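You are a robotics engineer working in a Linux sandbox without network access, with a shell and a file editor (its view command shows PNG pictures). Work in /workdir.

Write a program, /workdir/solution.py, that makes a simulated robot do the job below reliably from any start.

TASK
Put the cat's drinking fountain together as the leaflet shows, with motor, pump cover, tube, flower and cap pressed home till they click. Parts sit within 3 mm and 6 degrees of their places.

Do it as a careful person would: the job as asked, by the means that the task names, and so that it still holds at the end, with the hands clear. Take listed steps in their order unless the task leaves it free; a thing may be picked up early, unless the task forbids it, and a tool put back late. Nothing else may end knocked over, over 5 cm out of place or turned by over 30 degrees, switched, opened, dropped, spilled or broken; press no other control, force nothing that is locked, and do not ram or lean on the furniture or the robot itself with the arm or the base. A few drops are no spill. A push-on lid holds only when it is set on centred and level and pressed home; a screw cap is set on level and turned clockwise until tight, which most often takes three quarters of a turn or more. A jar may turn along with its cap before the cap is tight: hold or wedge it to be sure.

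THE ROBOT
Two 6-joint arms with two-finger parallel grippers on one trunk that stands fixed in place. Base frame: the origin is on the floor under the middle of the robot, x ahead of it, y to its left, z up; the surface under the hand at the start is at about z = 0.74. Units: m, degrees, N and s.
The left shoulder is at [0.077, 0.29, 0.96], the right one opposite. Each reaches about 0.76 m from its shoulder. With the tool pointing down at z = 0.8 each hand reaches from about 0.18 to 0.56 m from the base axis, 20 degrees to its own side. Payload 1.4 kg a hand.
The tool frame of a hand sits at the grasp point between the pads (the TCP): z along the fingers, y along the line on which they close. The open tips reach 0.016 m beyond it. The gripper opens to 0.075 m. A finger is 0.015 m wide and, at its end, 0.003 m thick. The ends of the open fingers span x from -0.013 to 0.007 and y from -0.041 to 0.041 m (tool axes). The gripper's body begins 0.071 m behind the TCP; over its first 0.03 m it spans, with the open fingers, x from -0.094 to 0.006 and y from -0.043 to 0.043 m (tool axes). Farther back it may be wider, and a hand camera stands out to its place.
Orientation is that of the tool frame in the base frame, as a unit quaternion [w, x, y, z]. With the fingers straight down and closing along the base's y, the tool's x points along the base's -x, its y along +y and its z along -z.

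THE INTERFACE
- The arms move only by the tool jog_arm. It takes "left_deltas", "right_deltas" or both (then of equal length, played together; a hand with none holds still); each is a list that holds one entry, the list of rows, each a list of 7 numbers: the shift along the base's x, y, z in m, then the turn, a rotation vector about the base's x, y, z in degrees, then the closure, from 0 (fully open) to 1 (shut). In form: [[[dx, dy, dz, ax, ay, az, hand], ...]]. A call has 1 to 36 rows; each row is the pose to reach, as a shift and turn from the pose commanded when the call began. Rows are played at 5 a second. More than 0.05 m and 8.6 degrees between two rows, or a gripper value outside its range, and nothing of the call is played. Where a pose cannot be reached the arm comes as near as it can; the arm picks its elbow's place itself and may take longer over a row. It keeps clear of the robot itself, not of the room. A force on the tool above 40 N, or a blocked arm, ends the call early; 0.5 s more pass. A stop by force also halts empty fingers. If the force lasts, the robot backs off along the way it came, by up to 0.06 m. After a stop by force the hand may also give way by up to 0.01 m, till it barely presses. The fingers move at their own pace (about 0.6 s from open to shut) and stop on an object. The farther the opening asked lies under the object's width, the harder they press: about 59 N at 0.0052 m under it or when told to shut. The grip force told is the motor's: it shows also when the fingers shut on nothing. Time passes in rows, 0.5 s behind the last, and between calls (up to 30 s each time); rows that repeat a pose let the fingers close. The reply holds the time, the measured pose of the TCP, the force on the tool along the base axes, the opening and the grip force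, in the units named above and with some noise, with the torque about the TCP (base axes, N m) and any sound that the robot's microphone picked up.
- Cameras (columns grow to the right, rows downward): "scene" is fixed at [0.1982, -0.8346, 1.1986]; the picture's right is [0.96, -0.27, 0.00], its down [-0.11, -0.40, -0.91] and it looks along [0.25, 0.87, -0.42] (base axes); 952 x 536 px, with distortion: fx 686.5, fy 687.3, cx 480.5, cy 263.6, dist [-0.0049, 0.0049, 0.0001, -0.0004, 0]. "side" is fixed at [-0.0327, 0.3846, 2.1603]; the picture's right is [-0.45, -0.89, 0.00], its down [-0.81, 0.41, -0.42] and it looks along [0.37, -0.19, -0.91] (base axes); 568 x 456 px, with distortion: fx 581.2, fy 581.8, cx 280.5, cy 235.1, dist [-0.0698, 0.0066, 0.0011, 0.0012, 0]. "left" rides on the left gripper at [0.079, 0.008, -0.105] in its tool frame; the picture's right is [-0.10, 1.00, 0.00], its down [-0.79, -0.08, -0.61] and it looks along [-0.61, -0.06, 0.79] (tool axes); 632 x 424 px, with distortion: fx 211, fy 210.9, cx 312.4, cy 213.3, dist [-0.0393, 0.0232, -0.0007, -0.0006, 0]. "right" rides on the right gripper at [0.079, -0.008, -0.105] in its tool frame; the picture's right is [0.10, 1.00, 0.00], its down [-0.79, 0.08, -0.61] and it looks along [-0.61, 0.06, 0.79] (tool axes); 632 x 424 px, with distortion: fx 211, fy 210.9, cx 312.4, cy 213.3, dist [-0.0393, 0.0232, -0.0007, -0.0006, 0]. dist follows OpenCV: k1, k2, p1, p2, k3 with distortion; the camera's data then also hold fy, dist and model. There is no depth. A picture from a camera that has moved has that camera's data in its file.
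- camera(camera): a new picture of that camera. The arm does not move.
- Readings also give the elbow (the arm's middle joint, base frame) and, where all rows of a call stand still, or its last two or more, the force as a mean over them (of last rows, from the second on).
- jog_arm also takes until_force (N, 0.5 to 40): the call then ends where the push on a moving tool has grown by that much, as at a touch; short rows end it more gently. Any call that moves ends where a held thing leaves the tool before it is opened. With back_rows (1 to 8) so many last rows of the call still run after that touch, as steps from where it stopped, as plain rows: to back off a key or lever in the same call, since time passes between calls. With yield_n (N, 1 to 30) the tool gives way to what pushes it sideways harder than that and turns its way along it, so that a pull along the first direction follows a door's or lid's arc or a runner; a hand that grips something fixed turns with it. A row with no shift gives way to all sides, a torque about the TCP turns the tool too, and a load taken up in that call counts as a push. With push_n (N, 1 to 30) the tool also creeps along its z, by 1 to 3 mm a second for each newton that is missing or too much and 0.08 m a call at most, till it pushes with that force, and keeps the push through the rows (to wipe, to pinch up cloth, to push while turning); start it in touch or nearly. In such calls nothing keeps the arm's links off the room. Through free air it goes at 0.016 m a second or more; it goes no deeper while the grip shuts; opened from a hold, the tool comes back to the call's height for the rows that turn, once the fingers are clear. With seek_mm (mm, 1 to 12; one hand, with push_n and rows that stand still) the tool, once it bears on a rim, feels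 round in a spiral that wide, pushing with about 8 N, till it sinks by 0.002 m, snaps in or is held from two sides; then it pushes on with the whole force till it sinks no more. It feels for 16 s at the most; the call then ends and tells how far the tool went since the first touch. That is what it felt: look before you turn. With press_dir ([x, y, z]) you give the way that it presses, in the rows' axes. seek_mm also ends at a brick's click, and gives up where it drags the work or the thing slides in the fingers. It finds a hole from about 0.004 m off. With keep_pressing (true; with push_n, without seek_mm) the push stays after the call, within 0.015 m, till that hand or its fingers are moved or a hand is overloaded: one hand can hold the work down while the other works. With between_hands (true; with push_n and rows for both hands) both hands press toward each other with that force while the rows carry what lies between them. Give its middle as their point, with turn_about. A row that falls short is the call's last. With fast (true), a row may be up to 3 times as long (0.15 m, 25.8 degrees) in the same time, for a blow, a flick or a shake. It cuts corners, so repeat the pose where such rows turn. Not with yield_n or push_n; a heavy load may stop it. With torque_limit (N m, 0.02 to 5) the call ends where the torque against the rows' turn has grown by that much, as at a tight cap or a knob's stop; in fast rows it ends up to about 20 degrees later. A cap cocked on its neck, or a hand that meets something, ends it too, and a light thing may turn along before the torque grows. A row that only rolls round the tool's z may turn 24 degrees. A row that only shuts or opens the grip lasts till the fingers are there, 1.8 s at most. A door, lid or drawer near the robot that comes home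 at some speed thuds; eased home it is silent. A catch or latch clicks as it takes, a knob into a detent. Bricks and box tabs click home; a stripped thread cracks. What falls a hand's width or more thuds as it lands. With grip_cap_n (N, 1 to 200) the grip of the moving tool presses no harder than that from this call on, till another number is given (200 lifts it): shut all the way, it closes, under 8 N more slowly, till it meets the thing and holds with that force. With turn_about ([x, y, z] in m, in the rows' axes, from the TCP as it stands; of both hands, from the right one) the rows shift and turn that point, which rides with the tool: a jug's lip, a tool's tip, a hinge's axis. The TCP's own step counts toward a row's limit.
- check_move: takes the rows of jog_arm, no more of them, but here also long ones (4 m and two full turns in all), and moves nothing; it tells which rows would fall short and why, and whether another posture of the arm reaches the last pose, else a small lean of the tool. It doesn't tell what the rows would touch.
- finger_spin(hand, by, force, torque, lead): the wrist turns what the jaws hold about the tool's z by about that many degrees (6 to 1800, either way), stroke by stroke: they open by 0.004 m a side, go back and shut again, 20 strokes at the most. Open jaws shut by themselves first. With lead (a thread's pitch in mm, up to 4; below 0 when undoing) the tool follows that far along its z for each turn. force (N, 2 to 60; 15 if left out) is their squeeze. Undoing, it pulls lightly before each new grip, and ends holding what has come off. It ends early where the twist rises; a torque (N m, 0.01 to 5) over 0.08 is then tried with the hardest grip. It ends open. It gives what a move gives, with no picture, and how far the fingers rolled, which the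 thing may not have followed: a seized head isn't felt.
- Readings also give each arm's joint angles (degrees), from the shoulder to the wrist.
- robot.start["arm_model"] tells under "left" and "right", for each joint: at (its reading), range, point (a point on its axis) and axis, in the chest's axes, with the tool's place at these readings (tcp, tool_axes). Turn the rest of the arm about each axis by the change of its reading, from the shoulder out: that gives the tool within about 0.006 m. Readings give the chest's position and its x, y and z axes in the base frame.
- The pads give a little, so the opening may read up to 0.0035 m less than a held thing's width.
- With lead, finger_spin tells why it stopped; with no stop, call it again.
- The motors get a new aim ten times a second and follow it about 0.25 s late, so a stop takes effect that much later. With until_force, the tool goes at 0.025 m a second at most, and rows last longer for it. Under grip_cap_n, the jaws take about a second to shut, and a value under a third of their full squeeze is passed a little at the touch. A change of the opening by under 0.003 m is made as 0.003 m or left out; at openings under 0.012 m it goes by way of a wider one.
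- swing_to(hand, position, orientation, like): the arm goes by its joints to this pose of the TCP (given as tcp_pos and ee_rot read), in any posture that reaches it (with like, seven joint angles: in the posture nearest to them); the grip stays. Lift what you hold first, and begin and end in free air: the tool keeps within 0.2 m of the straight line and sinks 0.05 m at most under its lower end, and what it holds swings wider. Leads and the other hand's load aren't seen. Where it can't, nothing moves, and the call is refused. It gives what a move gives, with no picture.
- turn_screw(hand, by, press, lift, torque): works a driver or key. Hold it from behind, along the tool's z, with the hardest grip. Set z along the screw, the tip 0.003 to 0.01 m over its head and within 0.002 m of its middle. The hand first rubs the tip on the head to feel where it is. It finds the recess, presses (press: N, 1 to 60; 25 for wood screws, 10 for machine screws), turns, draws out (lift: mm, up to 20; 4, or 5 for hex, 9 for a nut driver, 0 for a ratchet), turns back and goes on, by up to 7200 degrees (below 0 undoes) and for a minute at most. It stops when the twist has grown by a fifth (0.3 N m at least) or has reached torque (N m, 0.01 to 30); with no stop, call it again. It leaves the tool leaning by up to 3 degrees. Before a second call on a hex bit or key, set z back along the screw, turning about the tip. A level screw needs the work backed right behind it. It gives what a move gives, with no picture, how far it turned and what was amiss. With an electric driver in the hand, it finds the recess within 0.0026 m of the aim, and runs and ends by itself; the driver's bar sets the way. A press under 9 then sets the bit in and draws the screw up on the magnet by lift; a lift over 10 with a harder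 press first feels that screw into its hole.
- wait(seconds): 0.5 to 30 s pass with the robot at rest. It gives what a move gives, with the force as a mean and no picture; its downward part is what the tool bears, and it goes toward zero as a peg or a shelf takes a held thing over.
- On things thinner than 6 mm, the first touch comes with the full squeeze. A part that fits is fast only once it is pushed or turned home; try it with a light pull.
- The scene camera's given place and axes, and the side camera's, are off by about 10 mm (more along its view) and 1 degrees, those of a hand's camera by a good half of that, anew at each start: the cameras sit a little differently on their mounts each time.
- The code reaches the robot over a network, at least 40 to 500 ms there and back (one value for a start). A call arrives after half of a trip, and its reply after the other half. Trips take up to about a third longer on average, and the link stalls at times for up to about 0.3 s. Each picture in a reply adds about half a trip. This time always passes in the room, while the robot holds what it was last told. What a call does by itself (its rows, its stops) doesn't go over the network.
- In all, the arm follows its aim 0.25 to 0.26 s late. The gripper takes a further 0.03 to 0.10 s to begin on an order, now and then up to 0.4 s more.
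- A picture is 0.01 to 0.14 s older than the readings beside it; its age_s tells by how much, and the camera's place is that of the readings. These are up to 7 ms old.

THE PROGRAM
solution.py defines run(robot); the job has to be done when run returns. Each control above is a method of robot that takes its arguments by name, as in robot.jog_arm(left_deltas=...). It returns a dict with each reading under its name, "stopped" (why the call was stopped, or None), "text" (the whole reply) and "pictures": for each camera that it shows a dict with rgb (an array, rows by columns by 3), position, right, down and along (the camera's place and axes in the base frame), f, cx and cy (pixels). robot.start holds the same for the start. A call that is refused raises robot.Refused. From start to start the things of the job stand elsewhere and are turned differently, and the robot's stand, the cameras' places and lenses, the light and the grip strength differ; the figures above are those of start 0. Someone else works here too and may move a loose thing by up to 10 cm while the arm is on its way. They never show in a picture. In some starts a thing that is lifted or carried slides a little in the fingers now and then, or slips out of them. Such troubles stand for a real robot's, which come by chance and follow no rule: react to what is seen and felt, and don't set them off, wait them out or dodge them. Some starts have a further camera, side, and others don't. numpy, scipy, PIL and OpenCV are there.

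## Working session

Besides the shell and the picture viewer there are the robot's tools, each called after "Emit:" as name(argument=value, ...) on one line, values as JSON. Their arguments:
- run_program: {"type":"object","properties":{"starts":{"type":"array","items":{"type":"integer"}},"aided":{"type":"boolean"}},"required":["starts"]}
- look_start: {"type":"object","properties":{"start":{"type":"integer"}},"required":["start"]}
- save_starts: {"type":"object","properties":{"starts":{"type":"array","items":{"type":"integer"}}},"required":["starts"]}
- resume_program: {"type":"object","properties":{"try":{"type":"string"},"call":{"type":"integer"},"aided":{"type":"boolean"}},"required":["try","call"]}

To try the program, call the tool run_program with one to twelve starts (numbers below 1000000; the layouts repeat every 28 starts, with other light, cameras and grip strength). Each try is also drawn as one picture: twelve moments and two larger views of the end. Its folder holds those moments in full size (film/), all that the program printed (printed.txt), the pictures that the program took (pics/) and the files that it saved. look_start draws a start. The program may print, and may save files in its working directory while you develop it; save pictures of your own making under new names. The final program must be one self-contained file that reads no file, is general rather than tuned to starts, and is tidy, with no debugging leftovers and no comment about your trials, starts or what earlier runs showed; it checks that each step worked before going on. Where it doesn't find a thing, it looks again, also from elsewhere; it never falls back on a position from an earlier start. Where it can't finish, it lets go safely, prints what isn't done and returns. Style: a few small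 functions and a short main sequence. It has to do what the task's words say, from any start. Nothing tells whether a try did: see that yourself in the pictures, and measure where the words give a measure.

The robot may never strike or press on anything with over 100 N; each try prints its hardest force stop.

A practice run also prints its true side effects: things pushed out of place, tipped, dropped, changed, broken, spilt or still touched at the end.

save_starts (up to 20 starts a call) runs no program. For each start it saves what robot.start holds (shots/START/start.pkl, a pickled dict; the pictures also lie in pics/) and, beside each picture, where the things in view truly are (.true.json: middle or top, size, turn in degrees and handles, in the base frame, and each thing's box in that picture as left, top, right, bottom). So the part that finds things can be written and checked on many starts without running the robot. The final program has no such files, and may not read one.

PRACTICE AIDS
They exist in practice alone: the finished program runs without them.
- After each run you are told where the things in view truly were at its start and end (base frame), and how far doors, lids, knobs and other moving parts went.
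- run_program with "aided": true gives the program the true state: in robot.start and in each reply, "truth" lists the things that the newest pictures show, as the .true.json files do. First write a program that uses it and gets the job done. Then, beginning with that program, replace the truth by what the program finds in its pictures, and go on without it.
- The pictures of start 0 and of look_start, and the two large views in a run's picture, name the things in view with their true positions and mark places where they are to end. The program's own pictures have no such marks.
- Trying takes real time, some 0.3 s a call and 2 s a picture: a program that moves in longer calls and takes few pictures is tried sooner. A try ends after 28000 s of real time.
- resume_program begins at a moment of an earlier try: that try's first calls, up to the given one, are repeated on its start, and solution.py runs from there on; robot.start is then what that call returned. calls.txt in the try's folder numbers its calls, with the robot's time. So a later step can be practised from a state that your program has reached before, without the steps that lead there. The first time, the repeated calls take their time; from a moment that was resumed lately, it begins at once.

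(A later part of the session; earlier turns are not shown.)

```bash
cd /workdir; wc -l src/*; cat src/a_geometry* src/b_parts*
```

```text
  105 src/a_geometry.py
  250 src/b_parts.py
  200 src/c_view.py
  157 src/d_find.py
  205 src/e_arm.py
   59 src/f_survey.py
  106 src/g_clear.py
  156 src/h_world.py
  226 src/i_plan.py
  366 src/j_act.py
  117 src/k_main.py
 1947 total
"""Put the cat's drinking fountain together, step by step as its leaflet shows.

The hand cameras find each part by colour and outline. The arms' readings are some millimetres
off, so every grasp and every insertion is aimed from pictures that show the part together with
the fingers or with its seat. Lengths are in millimetres and poses are 4 x 4 matrices.
"""
import re
from collections import namedtuple
from contextlib import suppress
from dataclasses import dataclass
from functools import cache
from itertools import product

import cv2
import numpy as np
from numpy.linalg import inv, norm
from scipy import ndimage
from scipy.optimize import least_squares
from scipy.spatial.distance import cdist
from scipy.spatial.transform import Rotation

TABLE = 740.0


class Trouble(Exception):
    """A step did not work."""


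class Blocked(Trouble):
    """A hand has met something on its way."""


class Moved(Trouble):
    """A thing is elsewhere than was planned for."""


# ---------------------------------------------------------------- poses

def shift(x=0.0, y=0.0, z=0.0):
    pose = np.eye(4)
    pose[:3, 3] = x, y, z
    return pose


def turn(axis, degrees):
    """The turn about an axis ('x', 'y' or 'z'), or one for each of many angles."""
    angle = np.radians(degrees)
    i, j = {'x': (1, 2), 'y': (2, 0), 'z': (0, 1)}[axis]
    pose = np.tile(np.eye(4), np.shape(angle) + (1, 1))
    pose[..., i, i] = pose[..., j, j] = np.cos(angle)
    pose[..., j, i], pose[..., i, j] = np.sin(angle), -np.sin(angle)
    return pose


def twist(step):
    """The pose that is shifted by step[:3] and turned by step[3:] (a rotation vector, degrees)."""
    pose = shift(*step[:3])
    pose[:3, :3] = Rotation.from_rotvec(step[3:], degrees=True).as_matrix()
    return pose


def step_between(start, end):
    """The shift and the turn (a rotation vector, degrees) that lead from one pose to another."""
    rotation = Rotation.from_matrix(end[:3, :3] @ start[:3, :3].T)
    return np.r_[end[:3, 3] - start[:3, 3], rotation.as_rotvec(degrees=True)]


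def shifted(poses, by):
    poses = np.array(poses)
    poses[..., :3, 3] += by
    return poses


def raised(poses, by):
    return shifted(poses, [0, 0, by])


def stepped(pose, step):
    """The pose after a shift and a turn about its own origin, both in the base frame."""
    result = shifted(pose, step[:3])
    result[:3, :3] = twist(step)[:3, :3] @ pose[:3, :3]
    return result


def apply(pose, points):
    return points @ np.swapaxes(pose[..., :3, :3], -1, -2) + (pose[:3, 3] if pose.ndim == 2 else pose[..., None, :3, 3])


def unit(vectors):
    return vectors / (norm(vectors, axis=-1, keepdims=True) + 1e-12)


def lattice(xs, ys, zs):
    return np.stack(np.meshgrid(xs, ys, zs), -1).reshape(-1, 3)


def angle_of(y, x):
    return np.degrees(np.arctan2(y, x))


def pointing(heading, lean):
    """The tool's orientation: fingers down, leaning forward along a heading, closing level."""
    return turn('z', heading) @ turn('y', 180.0 - np.asarray(lean))


# ---------------------------------------------------------------- the parts

# How a picture changes from inside an edge to outside it (brightness and two hues), on a rim's near and far side.
EITHER, DARKER, LIGHTER, WARMER = (0, 0, 0), (-1, 0, 0), (1, 0, 0), (-.2, 1, 1)
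FOOT, TOP, RIDGE, HOLLOW = (EITHER, EITHER), (DARKER, EITHER), (DARKER, DARKER), (LIGHTER, LIGHTER)
# A solid is a ring or a square frame; a rim is an edge that shows in pictures, or a ring of so many dots.
Solid = namedtuple('Solid', 'colour inner outer low high x y square', defaults=(0, 0, False))
Rim = namedtuple('Rim', 'radius height sides x y shape dots', defaults=(0, 0, 'round', 0))


@dataclass(frozen=True, eq=False)
class Kind:
    name: str
    solids: list
    rims: list
    width: float = 0        # across the place where it is gripped
    grip: float = 0         # how far over its foot the fingertips stay
    mouth: float = 0        # height of its foot over the table when it meets its seat
    home: float = 0         # the same when it is home
    proud: float = 4.5      # how far over that it may seem to be once it has gone in
    drop: float = 0         # how far over that it is let go, where the fingers have no room
    seats: tuple = ((0, 0),)
    faces: tuple = ()       # if it clicks home: the heights at which fingertips can press on it, with their opening
    turns: tuple = (0,)     # turns about the upright that colour alone does not tell apart
    tilts: tuple = (0,)     # how it rests on the table: as it is laid out, then as it may after a fall
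    under: float = 0        # how far over the table the fingertips stay when it is upside down
    underside: tuple = ()   # rims that show only after a fall
    mark: tuple = ()        # what tells its ends apart: the height of one, and the radii of a dark and a plain ring on it

    @property
    def radius(self):
        return max(solid.outer for solid in self.solids)

    @property
    def height(self):
        return max(solid.high for solid in self.solids)

    @property
    def steady(self):
        """By how many degrees it may lean and still be sure to settle on its foot."""
        return .4 * angle_of(max(solid.outer for solid in self.solids if solid.low == 0), self.height / 2)

    @property
    def square(self):
        return self.solids[0].square

    @property
    def clicks(self):
        return bool(self.faces)


CORNERS = ((38, 38), (-38, 38), (-38, -38), (38, -38))
BASIN = Kind(
    'basin',
    [Solid('teal', 75.8, 79.5, 0, 69.5, square=True), Solid('teal', 0, 79.5, 0, 8, square=True),
     Solid('teal', 20.6, 24.5, 7, 14.3), Solid('teal', 14.9, 17.9, 7, 16.3, 50), Solid('teal', 0, 2.9, 7, 48, -50)],
    [Rim(79.5, 1.9, FOOT, shape='square'), Rim(77.42, 68.51, (LIGHTER, WARMER), shape='bead'),
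     Rim(21.42, 12.76, HOLLOW), Rim(24.4, 14.62, RIDGE), Rim(24.43, 7.99, HOLLOW), Rim(19.96, 8.51, RIDGE),
     Rim(14.7, 16.7, HOLLOW, 50), Rim(17.91, 16.66, RIDGE, 50), Rim(17.21, 7.44, HOLLOW, 50), Rim(14.55, 8.11, RIDGE, 50),
     Rim(2.38, 49.41, RIDGE, -50)],
    width=4, grip=50, turns=(0, 90, 180, 270))
MOTOR = Kind(
    'motor', [Solid('black', 6.9, 19.78, 0, 24), Solid('black', 6.9, 16.5, 23, 30)],
    [Rim(19.53, .38, HOLLOW), Rim(19.83, 23.53, (EITHER, LIGHTER)), Rim(16.4, 28.96, (DARKER, LIGHTER)), Rim(6.83, 29.16, HOLLOW)],
    width=40, grip=12, mouth=14.5, home=8, faces=((29.5, 20),), tilts=(0, 90, 180), under=12, mark=(30, 4, 12))
ROTOR = Kind(
    'rotor', [Solid('pale', 0, 11.34, 16.5, 29), Solid('black', 0, 6.04, 0, 17)],
    [Rim(6.02, .23, HOLLOW), Rim(11.48, 18.04, RIDGE), Rim(11.5, 28.74, RIDGE, shape='blades')],
    width=23, grip=20, mouth=38, home=20.5, turns=(0, 15, 30), tilts=(0, 74, 180), under=4)
COVER = Kind(
    'pump cover', [Solid('grey', 0, 19.87, 0, 22), Solid('grey', 3.2, 5.85, 21, 34)],
    [Rim(19.88, -.06, FOOT), Rim(19.8, 21.37, TOP), Rim(5.88, 22.05, HOLLOW), Rim(5.85, 32.96, TOP), Rim(3.15, 34.11, HOLLOW)],
    width=40, grip=8, mouth=49.5, home=32, faces=((22, 22),), tilts=(0, 90, 141), under=18,
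    underside=(Rim(16.9, 0, FOOT),))
SLEEVE = Kind(
    'sleeve', [Solid('blue', 20.6, 27.92, 0, 32)],
    [Rim(28.01, .31, FOOT), Rim(27.82, 31.69, TOP), Rim(20.59, 31.92, HOLLOW)],
    width=56, grip=17, mouth=54, home=14.8, tilts=(0, 90), underside=(Rim(20.6, 0, FOOT),))
TUBE = Kind(
    'tube', [Solid('pale', 6.3, 9.01, 2, 76), Solid('white', 6.3, 14, 0, 3)],
    [Rim(13.93, .7, RIDGE), Rim(14.07, 2.87, RIDGE), Rim(8.88, 75.14, TOP), Rim(6.06, 76.16, HOLLOW), Rim(7.2, 0, FOOT)],
    width=18, grip=50, mouth=66, home=54, faces=((3, 22.5), (76, 10)), tilts=(94, 0))
CARTRIDGE = Kind(
    'cartridge', [Solid('beige', 0, 13.95, 0, 42)],
    [Rim(13.94, 1.09, FOOT), Rim(13.67, 41.09, TOP)],
    width=28, grip=32, mouth=16.3, home=8, proud=5.5, seats=((50, 0),), tilts=(0, 90, 180), under=15,
    mark=(42, 7.5, 11.5))
FLOAT = Kind(
    'float', [Solid('red', 3.6, 12.77, 0, 18)],
    [Rim(12.77, .02, FOOT), Rim(12.78, 17.52, TOP), Rim(3.5, 17.83, HOLLOW)],
    width=26, grip=8, mouth=48, home=8, drop=25, seats=((-50, 0),), tilts=(0, 90), underside=(Rim(3.5, 0, FOOT),))
HOLDER = Kind(
    'filter holder',
    [Solid('pale', 70.5, 75.4, 0, 18, square=True), Solid('white', 75, 80, 10.5, 13, square=True),
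     Solid('white', 0, 75, 0, 3, square=True), Solid('white', 10, 14, 2, 26.6)]
    + [Solid('white', 21.6, 24.5, 2, 7, x, y) for x, y in CORNERS],
    [Rim(80.21, 13.2, FOOT, shape='square'), Rim(75.54, 18.34, RIDGE, shape='square'), Rim(70.6, 18.35, HOLLOW, shape='square'),
     Rim(9.9, 26.56, HOLLOW), Rim(13.93, 26.19, TOP), Rim(13.67, 2.47, HOLLOW)]
    + [rim._replace(x=x, y=y) for x, y in CORNERS
       for rim in (Rim(21.61, 7.43, HOLLOW), Rim(24.64, 7.37, RIDGE), Rim(14.99, 2.64, HOLLOW, dots=8))],
    width=28, grip=10, mouth=130, home=59)
FILTER = Kind(
    'filter', [Solid('white', 0, 17.8, 0, 16.7), Solid('green', 0, 20.6, 0, 16.6)],
    [Rim(20.55, .73, FOOT), Rim(20.52, 16.56, TOP), Rim(17.8, 16.46, RIDGE)],
    width=42, grip=7, mouth=66.5, home=62, seats=CORNERS, tilts=(0, 90, 180), under=4, mark=(16.6, 19.3, 10))
DISH = Kind(
    'dish',
    [Solid('grey', 78, 80, 0, 21, square=True), Solid('grey', 0, 80, 0, 17.7, square=True),
     Solid('grey', 10, 13.97, 17, 35)],
    [Rim(79.86, 20.43, FOOT, shape='square'), Rim(79.84, .01, FOOT, shape='square'), Rim(10.02, 35.22, HOLLOW), Rim(13.94, 34.58, TOP),
     Rim(50.14, 17.35, HOLLOW, dots=16), Rim(62.17, 17.33, HOLLOW, dots=24)],
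    width=28, grip=21, mouth=116, home=72.7, proud=1.7)
FLOWER = Kind(
    'flower', [Solid('white', 0, 26.5, 15, 18.6), Solid('white', 0, 13.24, 0, 16), Solid('white', 0, 5.35, 18, 26.7)],
    [Rim(27.98, 18.29, FOOT, shape='petals'), Rim(5.51, 26.4, TOP), Rim(5.42, 18.85, HOLLOW)],
    width=11, grip=20, mouth=130, home=117.6, proud=6.3, faces=((18.6, 17),), turns=(0, 15, 30),
    tilts=(0, 47, 180), under=13, underside=(Rim(13.24, 0, FOOT), Rim(9.2, 0, FOOT), Rim(27.98, 15, FOOT, shape='petals')))
CAP = Kind(
    'cap', [Solid('yellow', 0, 10.75, 0, 15.5)],
    [Rim(10.71, .19, FOOT), Rim(10.68, 15.37, TOP)],
    width=22, grip=4.5, mouth=144, home=136, faces=((15.5, 4),), tilts=(0, 90, 180), under=4,
    underside=(Rim(5.5, 0, FOOT),), mark=(0, 3, 8.3))
STEPS = [MOTOR, ROTOR, COVER, SLEEVE, TUBE, CARTRIDGE, FLOAT, HOLDER] + [FILTER] * 4 + [DISH, FLOWER, CAP]


@dataclass(eq=False)
class Thing:
    kind: Kind
    pose: np.ndarray        # of the middle of its foot, z along its axis
    failed: tuple = ()      # the arms and the tool's orientations with which it could not be taken
    doubtful: bool = False  # whether it may lie another way up than it is taken to
    misses: int = 0         # how many pictures in a row should have shown it and did not

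    @property
    def middle(self):
        return apply(self.pose, np.array([0, 0, self.kind.height / 2]))

    @property
    def tilt(self):
        return min(self.kind.tilts, key=lambda tilt: abs(np.cos(np.radians(tilt)) - self.pose[2, 2]))

    @property
    def lying(self):
        return 0 < self.tilt < 180

    @property
    def upturned(self):
        return self.tilt > 120

    def edges(self, eye):
        """Its edges, in its own frame, for an eye there: points, directions along and outward, sides."""
        rims = [rim for rim in self.kind.rims if rim.shape != 'blades'] + [*self.kind.underside] if self.tilt else self.kind.rims
        pieces = [rim_points(rim, eye) for rim in rims] + [flank_points(solid, eye) for solid in self.kind.solids]
        points, along, outward, sides = map(np.concatenate, zip(*pieces))
        return points, along, outward, sides * (self.pose[2, 2] > .6)


def spread(solid, flat):
    """How far points (x, y) lie from a solid's axis, in its own sense: round or square."""
    x, y = flat[..., 0] - solid.x, flat[..., 1] - solid.y
    return np.maximum(abs(x), abs(y)) if solid.square else np.hypot(x, y)


def outside(solid, points):
    """How far points (in the thing's frame) lie outside a solid, taken without its hole."""
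    return np.maximum(spread(solid, points) - solid.outer, abs(points[..., 2] - (solid.low + solid.high) / 2)
                      - (solid.high - solid.low) / 2)


def resting(kind, tilt=0):
    """The pose of a part that rests on the table with its middle over the origin."""
    pose = turn('y', tilt) @ shift(z=-kind.height / 2)
    corners = np.array([(solid.outer, 0, z) for solid in kind.solids for z in (solid.low, solid.high)])
    return raised(pose, TABLE - apply(pose, corners)[:, 2].min())


def hits(solid, points, eye, slack):
    """Which lines of sight from the points to the eye pass through the solid, shrunk by slack."""
    way = eye - points
    way = np.where(abs(way) < 1e-6, 1e-6, way)
    reach = solid.outer - slack
    a = ([solid.x - reach, solid.y - reach, solid.low + slack] - points) / way
    b = ([solid.x + reach, solid.y + reach, solid.high - slack] - points) / way
    first, last = np.maximum(np.minimum(a, b).max(1), 0), np.minimum(np.maximum(a, b).min(1), 1)
    nearest = (([solid.x, solid.y] - points[:, :2]) * way[:, :2]).sum(1) / (way[:, :2] ** 2).sum(1)
    at_first, at_last, at_nearest = (spread(solid, points + way * t[:, None])
                                     for t in (first, last, np.clip(nearest, first, last)))
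    inside_hole = np.maximum(at_first, at_last) < solid.inner + slack if solid.inner else False
    return (last > first) & (solid.square | (at_nearest < reach)) & ~np.asarray(inside_hole)


def rim_points(rim, eye):
    """Points along a rim with their outward directions."""
    radius, spacing = rim.radius, 2.5
    if rim.shape in ('square', 'bead'):
        along = np.arange(10 - radius, radius - 9, spacing)
        outward, sides = np.tile([1.0, 0, 0], (len(along), 1)), 4
        points = np.c_[np.full(len(along), radius), along, 0 * along]
    elif rim.shape == 'petals':
        arc = np.radians(np.arange(-40, 41, 16))
        outward, sides = np.c_[np.cos(arc), np.sin(arc), 0 * arc], 8
        points = 10 * outward + [radius - 10, 0, 0]
    elif rim.shape == 'blades':
        along, face = np.tile([5.5, 7, 8.5, 10], 2), np.repeat([1.0, -1], 4)
        outward, sides = np.c_[0 * face, face, 0 * face], 8
        points = np.c_[along, .7 * face, 0 * face]
    elif rim.dots:
        arc = np.radians(np.arange(0, 360 * (norm(eye) < (400 if rim.dots > 8 else 260)), 60))
        outward, sides = np.c_[np.cos(arc), np.sin(arc), 0 * arc], rim.dots
        points = (2 if rim.dots > 8 else 1.4) * outward + [radius, 0, 0]
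    else:
        outward, sides = np.array([[1.0, 0, 0]]), max(12, int(2 * np.pi * radius / spacing))
        points = radius * outward
    turns = turn('z', (np.arange(sides) + (rim.shape == 'petals') / 2) * 360 / sides)
    points = apply(turns, points).reshape(-1, 3) + [rim.x, rim.y, rim.height]
    outward = apply(turns, outward).reshape(-1, 3)
    along = np.cross([0, 0, 1], outward)
    if rim.shape == 'bead':
        upward = unit(np.cross(along, eye - points))
        points = points + 1.8 * upward * np.sign(upward[:, 2:])
    near = (outward * (eye - points)).sum(1, keepdims=True) > 0
    return points, along, outward, np.where(near, *rim.sides)


def flank_points(solid, eye):
    """Points along the two lines where a round solid's wall turns away from the eye."""
    toward = eye[:2] - [solid.x, solid.y]
    heights = np.arange(solid.low + 2.5, solid.high - 1, 1.8)
    if solid.square or norm(toward) < 1.2 * solid.outer or len(heights) < 4:
        heights = heights[:0]
    spread_by = np.arccos(min(1, solid.outer / (norm(toward) + 1e-9)))
    arc = np.repeat(np.arctan2(toward[1], toward[0]) + np.array([spread_by, -spread_by]), len(heights))
    outward = np.c_[np.cos(arc), np.sin(arc), 0 * arc]
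    points = solid.outer * outward + np.c_[solid.x + 0 * arc, solid.y + 0 * arc, np.tile(heights, 2)]
    return points, 0 * points + [0, 0, 1], outward, 0 * points


def hidden(points, eye, things, owner=None):
    """Which points the things hide from the eye."""
    behind = np.zeros(len(points), bool)
    rays = unit(points - eye)
    for thing in things:
        near = norm(np.cross(rays, thing.middle - eye), axis=1) < 1.5 * thing.kind.radius + thing.kind.height / 2
        if near.any():
            frame = inv(thing.pose)
            for solid in thing.kind.solids:
                behind[near] |= hits(solid, apply(frame, points[near]), apply(frame, eye), .6 if thing is owner else -.5)
    return behind
```

```bash
cd /workdir; cat src/c_view* src/d_find*
```

```text
# ---------------------------------------------------------------- pictures

# The two edges of a finger that its camera sees against the room (tool axes, y from the pad).
FINGER_OUTER = np.array([(5.6, 2.4, 15.8), (5.7, 5.4, -.3), (5.8, 7.4, -11.6), (5.9, 12.9, -25.1),
                         (5.9, 18.7, -38.8), (5.9, 22.3, -47.7)])
FINGER_INNER = np.array([(6, .3, 16), (-5, 0, 15.7), (-13.2, .1, 7.1), (-18.5, .1, .8), (-31.3, 1, -13),
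                         (-41.1, 1.6, -24)])
FINGER_ROOT = np.array([(7, 0, -68), (7, 23, -53), (7, 23, -68), (-94, 0, -68), (-94, 8, -68)])
PALM = np.array([(x, y, z) for x in (8, -90) for y in (-50, 50) for z in (-64, -110)])
TONES = np.float32([(1 / 3, .82, .47), (1 / 3, 0, -.94), (1 / 3, -.82, .47)])     # to brightness and two hues


def both_fingers(points, opening):
    points = points + [0, opening / 2, 0]
    return [points, points * [1, -1, 1]]


@dataclass(eq=False)
class Fingers:
    pose: np.ndarray
    opening: float

    def edges(self, eye):
        pieces = []
        for line, outward in ((FINGER_OUTER, 1), (FINGER_INNER, -1)):
            for points, sign in zip(both_fingers(line, self.opening), (outward, -outward)):
                along = np.diff(points, axis=0)
                pieces += [(points[:-1] + share * along, unit(along), 0 * along + [0, sign, 0], 0 * along + LIGHTER)
                           for share in (.1, .3, .5, .7, .9)]
        return map(np.concatenate, zip(*pieces))


def sample(image, pixels, how=cv2.INTER_LINEAR):
    """An image's values at pixels (an array of rows of them)."""
    pixels = np.clip(pixels, -9, 9999).astype(np.float32)
    if not pixels.size:
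        return np.zeros(pixels.shape[:2] + image.shape[2:], image.dtype)
    return cv2.remap(image, pixels, None, how, borderMode=cv2.BORDER_REPLICATE)


def contrast(before, after, side):
    """How strong the edges between two samples are; nothing where they change the wrong way."""
    change = after - before
    return np.sqrt(np.einsum('...i,...i', change, change)) * (np.einsum('...i,...i', change, np.float32(side)) >= 0)


def outline_mask(shape, pixel_sets):
    mask = np.zeros(shape[:2], np.uint8)
    for pixels in pixel_sets:
        cv2.fillConvexPoly(mask, cv2.convexHull(np.round(np.clip(pixels, -9999, 9999)).astype(np.int32)), 1)
    return mask


class View:
    """A hand camera's picture, with the best guess of where the tool truly was."""

    def __init__(self, picture, tool, mount):
        self.tool, self.mount = tool, mount
        self.focal = np.array([picture['f'], picture.get('fy', picture['f'])])
        self.centre = np.array([picture['cx'], picture['cy']])
        self.lens = np.array(picture.get('dist', [0] * 5), float)
        self.rgb = np.asarray(picture['rgb'], np.float32)
        self.smooth = cv2.GaussianBlur(self.rgb @ TONES / self.rgb.mean(), (0, 0), .6)
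        self.clear = np.pad(np.ones(np.subtract(self.rgb.shape[:2], 6), np.uint8), 3)

    def blank_out(self, tool, opening):
        """Leaves out the part of the picture that a gripper covers."""
        covers = both_fingers(np.r_[FINGER_OUTER, FINGER_INNER, FINGER_ROOT], opening) + [PALM]
        mask = outline_mask(self.rgb.shape, [self.project(apply(tool, points)) for points in covers])
        self.clear[cv2.dilate(mask, np.ones((5, 5), np.uint8)) > 0] = 0

    @property
    def eye(self):
        return apply(self.tool, self.mount[:3, 3])

    def project(self, points):
        points = apply(inv(self.tool @ self.mount), points)
        depth = np.maximum(points[..., 2], .3 * np.hypot(points[..., 0], points[..., 1]) + 1e-6)
        x, y = points[..., 0] / depth, points[..., 1] / depth
        k1, k2, p1, p2, k3 = self.lens
        r = x * x + y * y
        stretch = 1 + r * (k1 + r * (k2 + r * k3))
        bent = [x * stretch + 2 * p1 * x * y + p2 * (r + 2 * x * x), y * stretch + 2 * p2 * x * y + p1 * (r + 2 * y * y)]
        return np.stack(bent, -1) * self.focal + self.centre

    def shows(self, points):
        return sample(self.clear, self.project(points)[None], cv2.INTER_NEAREST)[0] > 0

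    def find_edges(self, pixels, normals, side, reach):
        """How far along their normals the picture's edges lie from the pixels, and how sure each is."""
        steps = np.arange(-reach - 1, reach + 1.1, .5)
        lines = pixels[:, None] + normals[:, None] * steps[:, None]
        beside = (normals[:, ::-1] * [1, -1])[:, None]
        profile = sum(sample(self.smooth, lines + k * beside, cv2.INTER_CUBIC) for k in (-1, 0, 1)) / 3
        strength = contrast(profile[:, :-2], profile[:, 2:], side[:, None])
        low, middle, high, steps = strength[:, :-2], strength[:, 1:-1], strength[:, 2:], steps[2:-2]
        score = (middle >= np.maximum(low, high)) * np.minimum(middle, .15) * np.exp(-(steps / reach) ** 2)
        best = np.arange(len(pixels)), score.argmax(1)
        low, middle, high = low[best], middle[best], high[best]
        offset = steps[best[1]] + np.clip(.25 * (low - high) / np.minimum(low - 2 * middle + high, -1e-9), -.25, .25)
        return offset, np.clip((middle - .012) / .05, 0, 1) * (score[best] > 0)


# ---------------------------------------------------------------- fitting outlines to a picture

# Things that move as one: the frame of their freedom, and how far they may be off in it (mm, degrees).
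Body = namedtuple('Body', 'things frame doubt')
Edges = namedtuple('Edges', 'points normals side weight')
Match = namedtuple('Match', 'count share')


def visible_edges(view, thing, scene):
    points, along, outward, side = thing.edges(apply(inv(thing.pose), view.eye))
    keep = view.shows(apply(thing.pose, points))
    keep[keep] = ~hidden(apply(thing.pose, points[keep]), view.eye, scene, thing)
    at, ahead, outside = view.project(apply(thing.pose, np.array([points, points + .1 * along, points + .1 * outward])))
    normals = unit(ahead - at)[:, ::-1] * [1, -1]
    normals *= np.where(((outside - at) * normals).sum(1) < 0, -1, 1)[:, None]
    return Edges(points[keep], normals[keep], side[keep], np.minimum(6 * norm(ahead - at, axis=1), 1.5)[keep])


def gather(edges, things):
    """The edges of several things as one set, in the base frame."""
    placed = [edges[thing]._replace(points=apply(thing.pose, edges[thing].points)) for thing in things]
    return Edges(*map(np.concatenate, zip(*placed)))


def best_shift(view, edges, frame, doubt):
    """The shift in a frame, within two and a half times the doubt, that lays the edges best on the picture's."""
    points, normals, side, _ = (values[::len(edges.points) // 160 + 1] for values in edges)
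    if len(points) < 8 or max(doubt) < 1.5:
        return np.zeros(3)
    spacing = max(1.2 if min(doubt) < 1.5 else 2.0, max(doubt) / 16)
    counts = [int(2.5 * value / spacing) * (value >= 1.5) for value in doubt]
    shifts = spacing * np.stack(np.meshgrid(*[np.arange(-n, n + 1) for n in counts]), -1).reshape(-1, 3)
    pixels = view.project(points + (shifts @ frame[:3, :3].T)[:, None])
    across, along = (np.minimum(contrast(sample(view.smooth, pixels - 1.5 * way), sample(view.smooth, pixels + 1.5 * way), sign), .3)
                     for way, sign in ((normals, side), (normals[:, ::-1] * [1, -1], EITHER)))
    score = (across - .7 * along).mean(1) - .001 * ((shifts / np.maximum(doubt, 1.5)) ** 2).sum(1)
    return shifts[score.argmax()]


def fit(view, bodies, scene, tool_doubt=(0,) * 6, search=True):
    """Moves the bodies and the view's tool till the outlines lie on the picture's edges.

    Tells for each thing how many of its edge points should show, and which share of them does.
    """
    things = list(dict.fromkeys(thing for body in bodies for thing in body.things))
    bodies = [Body(things, view.tool, tool_doubt)] + bodies
    doubt = np.maximum([body.doubt for body in bodies], 1e-3)
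    moved = np.zeros(doubt.shape)

    def move(index, step):
        moved[index] += step
        frame = bodies[index].frame
        motion = frame @ twist(step) @ inv(frame)
        if index == 0:
            view.tool = inv(motion) @ view.tool
        else:
            for thing in bodies[index].things:
                thing.pose = motion @ thing.pose

    edges = {thing: visible_edges(view, thing, scene) for thing in things}
    if search:
        for index, body in enumerate(bodies):
            move(index, np.r_[best_shift(view, gather(edges, body.things), body.frame, doubt[index, :3]), 0, 0, 0])
        edges = {thing: visible_edges(view, thing, scene) for thing in things}
    owner = np.repeat(np.arange(len(things)), [len(edges[thing].side) for thing in things])
    if len(owner) == 0:
        return dict.fromkeys(things, Match(0, 0))
    members = [np.isin(owner, [things.index(thing) for thing in body.things])[:, None] for body in bodies]
    for reach in (4, 3, 2, 1.5, 1.5):
        points, normals, side, worth = gather(edges, things)
        pixels = view.project(points)
        offset, sure = view.find_edges(pixels, normals, side, reach)
        slope = ((view.project(points + .01 * np.eye(3)[:, None]) - pixels) * normals).sum(-1).T / .01
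        effect = np.hstack([member * np.c_[slope @ body.frame[:3, :3],
                                           np.radians(np.cross(points - body.frame[:3, 3], slope) @ body.frame[:3, :3])]
                            for member, body in zip(members, bodies)])
        steps, firmness = np.zeros(doubt.size), doubt.ravel() ** -2
        for _ in range(3):
            weight = worth * sure / (1 + ((offset - effect @ steps) * 3 / reach) ** 2)
            steps = np.linalg.solve(effect.T * weight @ effect + np.diag(firmness),
                                    effect.T @ (weight * offset) - firmness * moved.ravel())
        for index, step in enumerate(steps.reshape(-1, 6)):
            move(index, step)
    met = sure * (abs(offset) < .8)
    return {thing: Match((owner == k).sum(), met[owner == k].sum() / max(1, (owner == k).sum()))
            for k, thing in enumerate(things)}


def true_mount(picture, tool, opening):
    """Where a camera sits on its gripper, from where it shows the fingers."""
    camera = shift(*1000 * np.array(picture['position']))
    camera[:3, :3] = Rotation.from_matrix(np.transpose([picture[key] for key in ('right', 'down', 'along')])).as_matrix()
    view, fingers = View(picture, tool, inv(tool) @ camera), Fingers(tool, opening)
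    match = fit(view, [Body([fingers], camera, (7, 7, 14, .5, .5, .5))], [])[fingers]
    return inv(fingers.pose) @ camera, match.share


# ---------------------------------------------------------------- finding parts by colour

# Warmth, tint and brightness (logarithms, against the table's wood): from, to.
COLOURS = {
    'wood': ((-.1, .09), (-.035, .035), (-.8, .4)),
    'teal': ((-.7, -.36), (-.18, -.02), (-.9, .5)),
    'blue': ((-1.1, -.46), (.07, .3), (-1.3, .2)),
    'red': ((-.02, .6), (.2, .8), (-1.6, 0)),
    'yellow': ((.1, .8), (-.7, -.18), (-.6, .7)),
    'green': ((-.4, .03), (-.7, -.09), (-1.1, .3)),
    'beige': ((-.23, -.12), (-.03, .02), (-.1, .6)),
    'white': ((-.42, -.22), (0, .09), (.05, 1)),
    'grey': ((-.44, -.27), (.02, .1), (-.42, .22)),
    'pale': ((-.42, -.2), (0, .09), (-.5, 1)),
    'black': ((-.46, -.15), (-.01, .11), (-1.8, -.45))}
CELL = 4.0
GRID = np.stack(np.meshgrid(np.arange(120, 930, CELL), np.arange(-780, 780, CELL), [TABLE], indexing='ij'), -1)[:, :, 0]

Sighting = namedtuple('Sighting', 'thing view quality')


def shades(view):
    """The picture in warmth, tint and brightness against the table's wood."""
    red, green, blue = np.log(cv2.GaussianBlur(view.rgb, (0, 0), .7) + 8).transpose(2, 0, 1)
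    image = np.dstack([(red - blue) / 2, (red + blue) / 2 - green, green])
    points = GRID[::3, 45:-45:3].reshape(-1, 3)
    values = sample(image, view.project(points)[None])[0]
    wood = view.shows(points) & (values[:, 0] > .26) & (values[:, 2] > 3.9)
    return image - np.median(values[wood], 0) if wood.any() else image


def likeness(image, colour):
    excess = [np.maximum(low - channel, channel - high) / soft
              for channel, (low, high), soft in zip(cv2.split(image), COLOURS[colour], (.05, .03, .2))]
    return np.clip(1 - np.maximum.reduce(excess), 0, 1)


def plan_view(view, image, level):
    """The image laid out over the grid at a level, and where it is seen well."""
    points = (GRID + [0, 0, level - TABLE]).astype(np.float32)
    near = norm(points - view.eye, axis=-1) < 580
    pixels = np.zeros(near.shape + (2,), np.float32)
    pixels[near] = view.project(points[near])
    return sample(image, pixels), sample(view.clear, pixels, cv2.INTER_NEAREST)


def bare_wood(view, image):
    values, seen = plan_view(view, image, TABLE)
    return likeness(values, 'wood') * seen


def stencils(kind, pose, level):
    """Averaging masks for a level cut through a resting part: its face, a band round that, the table round it."""
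    count = int((1.42 * kind.radius + kind.height / 2 + 12) / CELL)
    steps = CELL * np.arange(-count, count + 1)
    points = apply(inv(pose), np.stack(np.meshgrid(steps, steps, [level], indexing='ij'), -1)[:, :, 0])
    face = kind.solids[0]
    away = outside(face, points)
    hole = (spread(face, points) < face.inner) & (pose[2, 2] > .9) & (not face.square)
    return [np.float32(mask / mask.sum()) for mask in ((away < 0) & ~hole, (away >= 0) & (away < 4), (away > 4) & (away < 12))]


def peaks(score, least):
    return np.argwhere((score > least) & (score == cv2.dilate(score, np.ones((9, 9)))))


def candidates(view, image, wood, kind):
    """Poses where the picture has a patch of the part's colour, shape and size on the wood, best first."""
    face, rest, lying = kind.solids[0], resting(kind, kind.tilts[0]), kind is TUBE
    level = Thing(kind, rest).middle[2] if lying else TABLE + face.high - (6 if kind is ROTOR else 1.5)
    values, seen = plan_view(view, image, level)
    colour, green = (likeness(values, name) * seen for name in (face.colour, 'green'))
    if kind is BASIN:
        colour *= likeness(plan_view(view, image, TABLE + 2)[0], face.colour)
    poses = turn('z', np.arange(0, 180, 12) if lying else np.arange(0, 90, 7.5) if kind.square else [0]) @ rest
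    masks = [stencils(kind, pose, level) for pose in poses]
    scores = np.array([cv2.filter2D(colour, -1, inside - around, borderType=cv2.BORDER_CONSTANT)
                       for inside, _, around in masks])
    best, found = scores.max(0), []
    for i, j in peaks(best, .25):
        k = scores[:, i, j].argmax()
        _, band, around = masks[k]
        score = best[i, j] * min(1, (cv2.getRectSubPix(wood, around.shape, (float(j), float(i))) * around).sum() / .4)
        if kind is FILTER:
            score *= min(1, (cv2.getRectSubPix(green, band.shape, (float(j), float(i))) * band).sum() / .25)
        if score > .25:
            found.append((shift(*GRID[i, j, :2]) @ poses[k], score))
    return sorted(found, key=lambda entry: -entry[1])[:1 + len(kind.seats)]


def on_table(thing, doubt, lift=.2, tilt=.1, spin=4):
    """A thing's freedom where it rests on the table."""
    return Body([thing], shift(*thing.middle), (doubt, doubt, lift, tilt, tilt, spin))


def sightings(view, kinds):
    """All places where the picture may show these parts as they are laid out, each fitted and rated."""
    image, found = shades(view), []
    wood = bare_wood(view, image)
    for kind in dict.fromkeys(kinds):
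        for pose, score in candidates(view, image, wood, kind):
            middle, lying = Thing(kind, pose).middle, kind is TUBE
            for angle in (0, 180) if lying else kind.turns:
                thing = Thing(kind, shift(*middle) @ turn('z', angle) @ shift(*-middle) @ pose)
                for _ in range(2 * kind.square):
                    fit(view, [on_table(thing, 8, 1.4, 1, 8)], [thing])
                match = fit(view, [on_table(thing, 6 if lying else 3, 5, 2, 8)], [thing], search=False)[thing]
                if match.count > 15:
                    found.append(Sighting(thing, view, score * match.share ** 2))
    return found


def apart(thing, others):
    return all(norm((thing.middle - other.middle)[:2]) > .9 * (thing.kind.radius + other.kind.radius) for other in others)


def patches(view, image, wood, kind):
    """Spots where the picture has a patch of a small part's colours on the wood, whatever its shape, best first."""
    values, seen = plan_view(view, image, TABLE + 1.5 * min(kind.radius, kind.height / 2))
    colour = np.max([likeness(values, solid.colour) for solid in kind.solids], 0) * seen
    box = (2 * int((kind.radius + kind.height / 2) / CELL) + 1,) * 2
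    score = cv2.GaussianBlur(np.float32(colour), (0, 0), kind.radius / CELL / 2)
    score = (score - cv2.blur(np.float32(colour), box)) * np.minimum(cv2.blur(np.float32(wood), box) / .4, 1)
    return sorted(((GRID[i, j, :2], min(score[i, j] / .3, 1)) for i, j in peaks(score, .1)), key=lambda entry: -entry[1])


def wrong_end(view, thing):
    """How plainly (0 to 1) the end that faces the camera is the other one, by its mark."""
    if not thing.kind.mark:
        return 0
    marked, *radii = thing.kind.mark
    eye, half = apply(inv(thing.pose), view.eye), thing.kind.height / 2
    end = 2 * half * (eye[2] > half)
    rings = apply(thing.pose @ turn('z', np.arange(0, 360, 7.5)), lattice(radii, [0], [end]))
    dark, plain = sample(view.rgb[..., 0] + 3, view.project(rings)).T
    has_mark = np.quantile(dark, .2) < .78 * np.median(plain)
    return np.clip((abs(eye[2] - half) - half) / norm(eye) / .3, 0, 1) * (has_mark != (abs(end - marked) < 1))


def guesses(view, kinds, known):
    """The likeliest ways in which these small parts may lie after a fall, apart from the known things."""
    image, found = shades(view), []
    wood = bare_wood(view, image)
    for kind in dict.fromkeys(kinds):
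        spots = [entry for entry in patches(view, image, wood, kind) if apart(Thing(kind, shift(*entry[0])), known)]
        for spot, score in spots[:3]:
            options = []
            for tilt in kind.tilts:
                for heading in range(0, 360, 15) if 0 < tilt < 180 else kind.turns:
                    thing = Thing(kind, shift(*spot) @ turn('z', heading) @ resting(kind, tilt))
                    fit(view, [on_table(thing, 5, 1, 1, 8)], [thing])
                    count, share = fit(view, [on_table(thing, 2, 3, 2, 8)], [thing], search=False)[thing]
                    quality = score * share ** 2 * (count / 100) ** .25 * (1 - .6 * wrong_end(view, thing))
                    options.append(Sighting(thing, view, quality * (count > 15)))
            found += sorted(options, key=lambda option: option.quality)[-10:]
    return found
```

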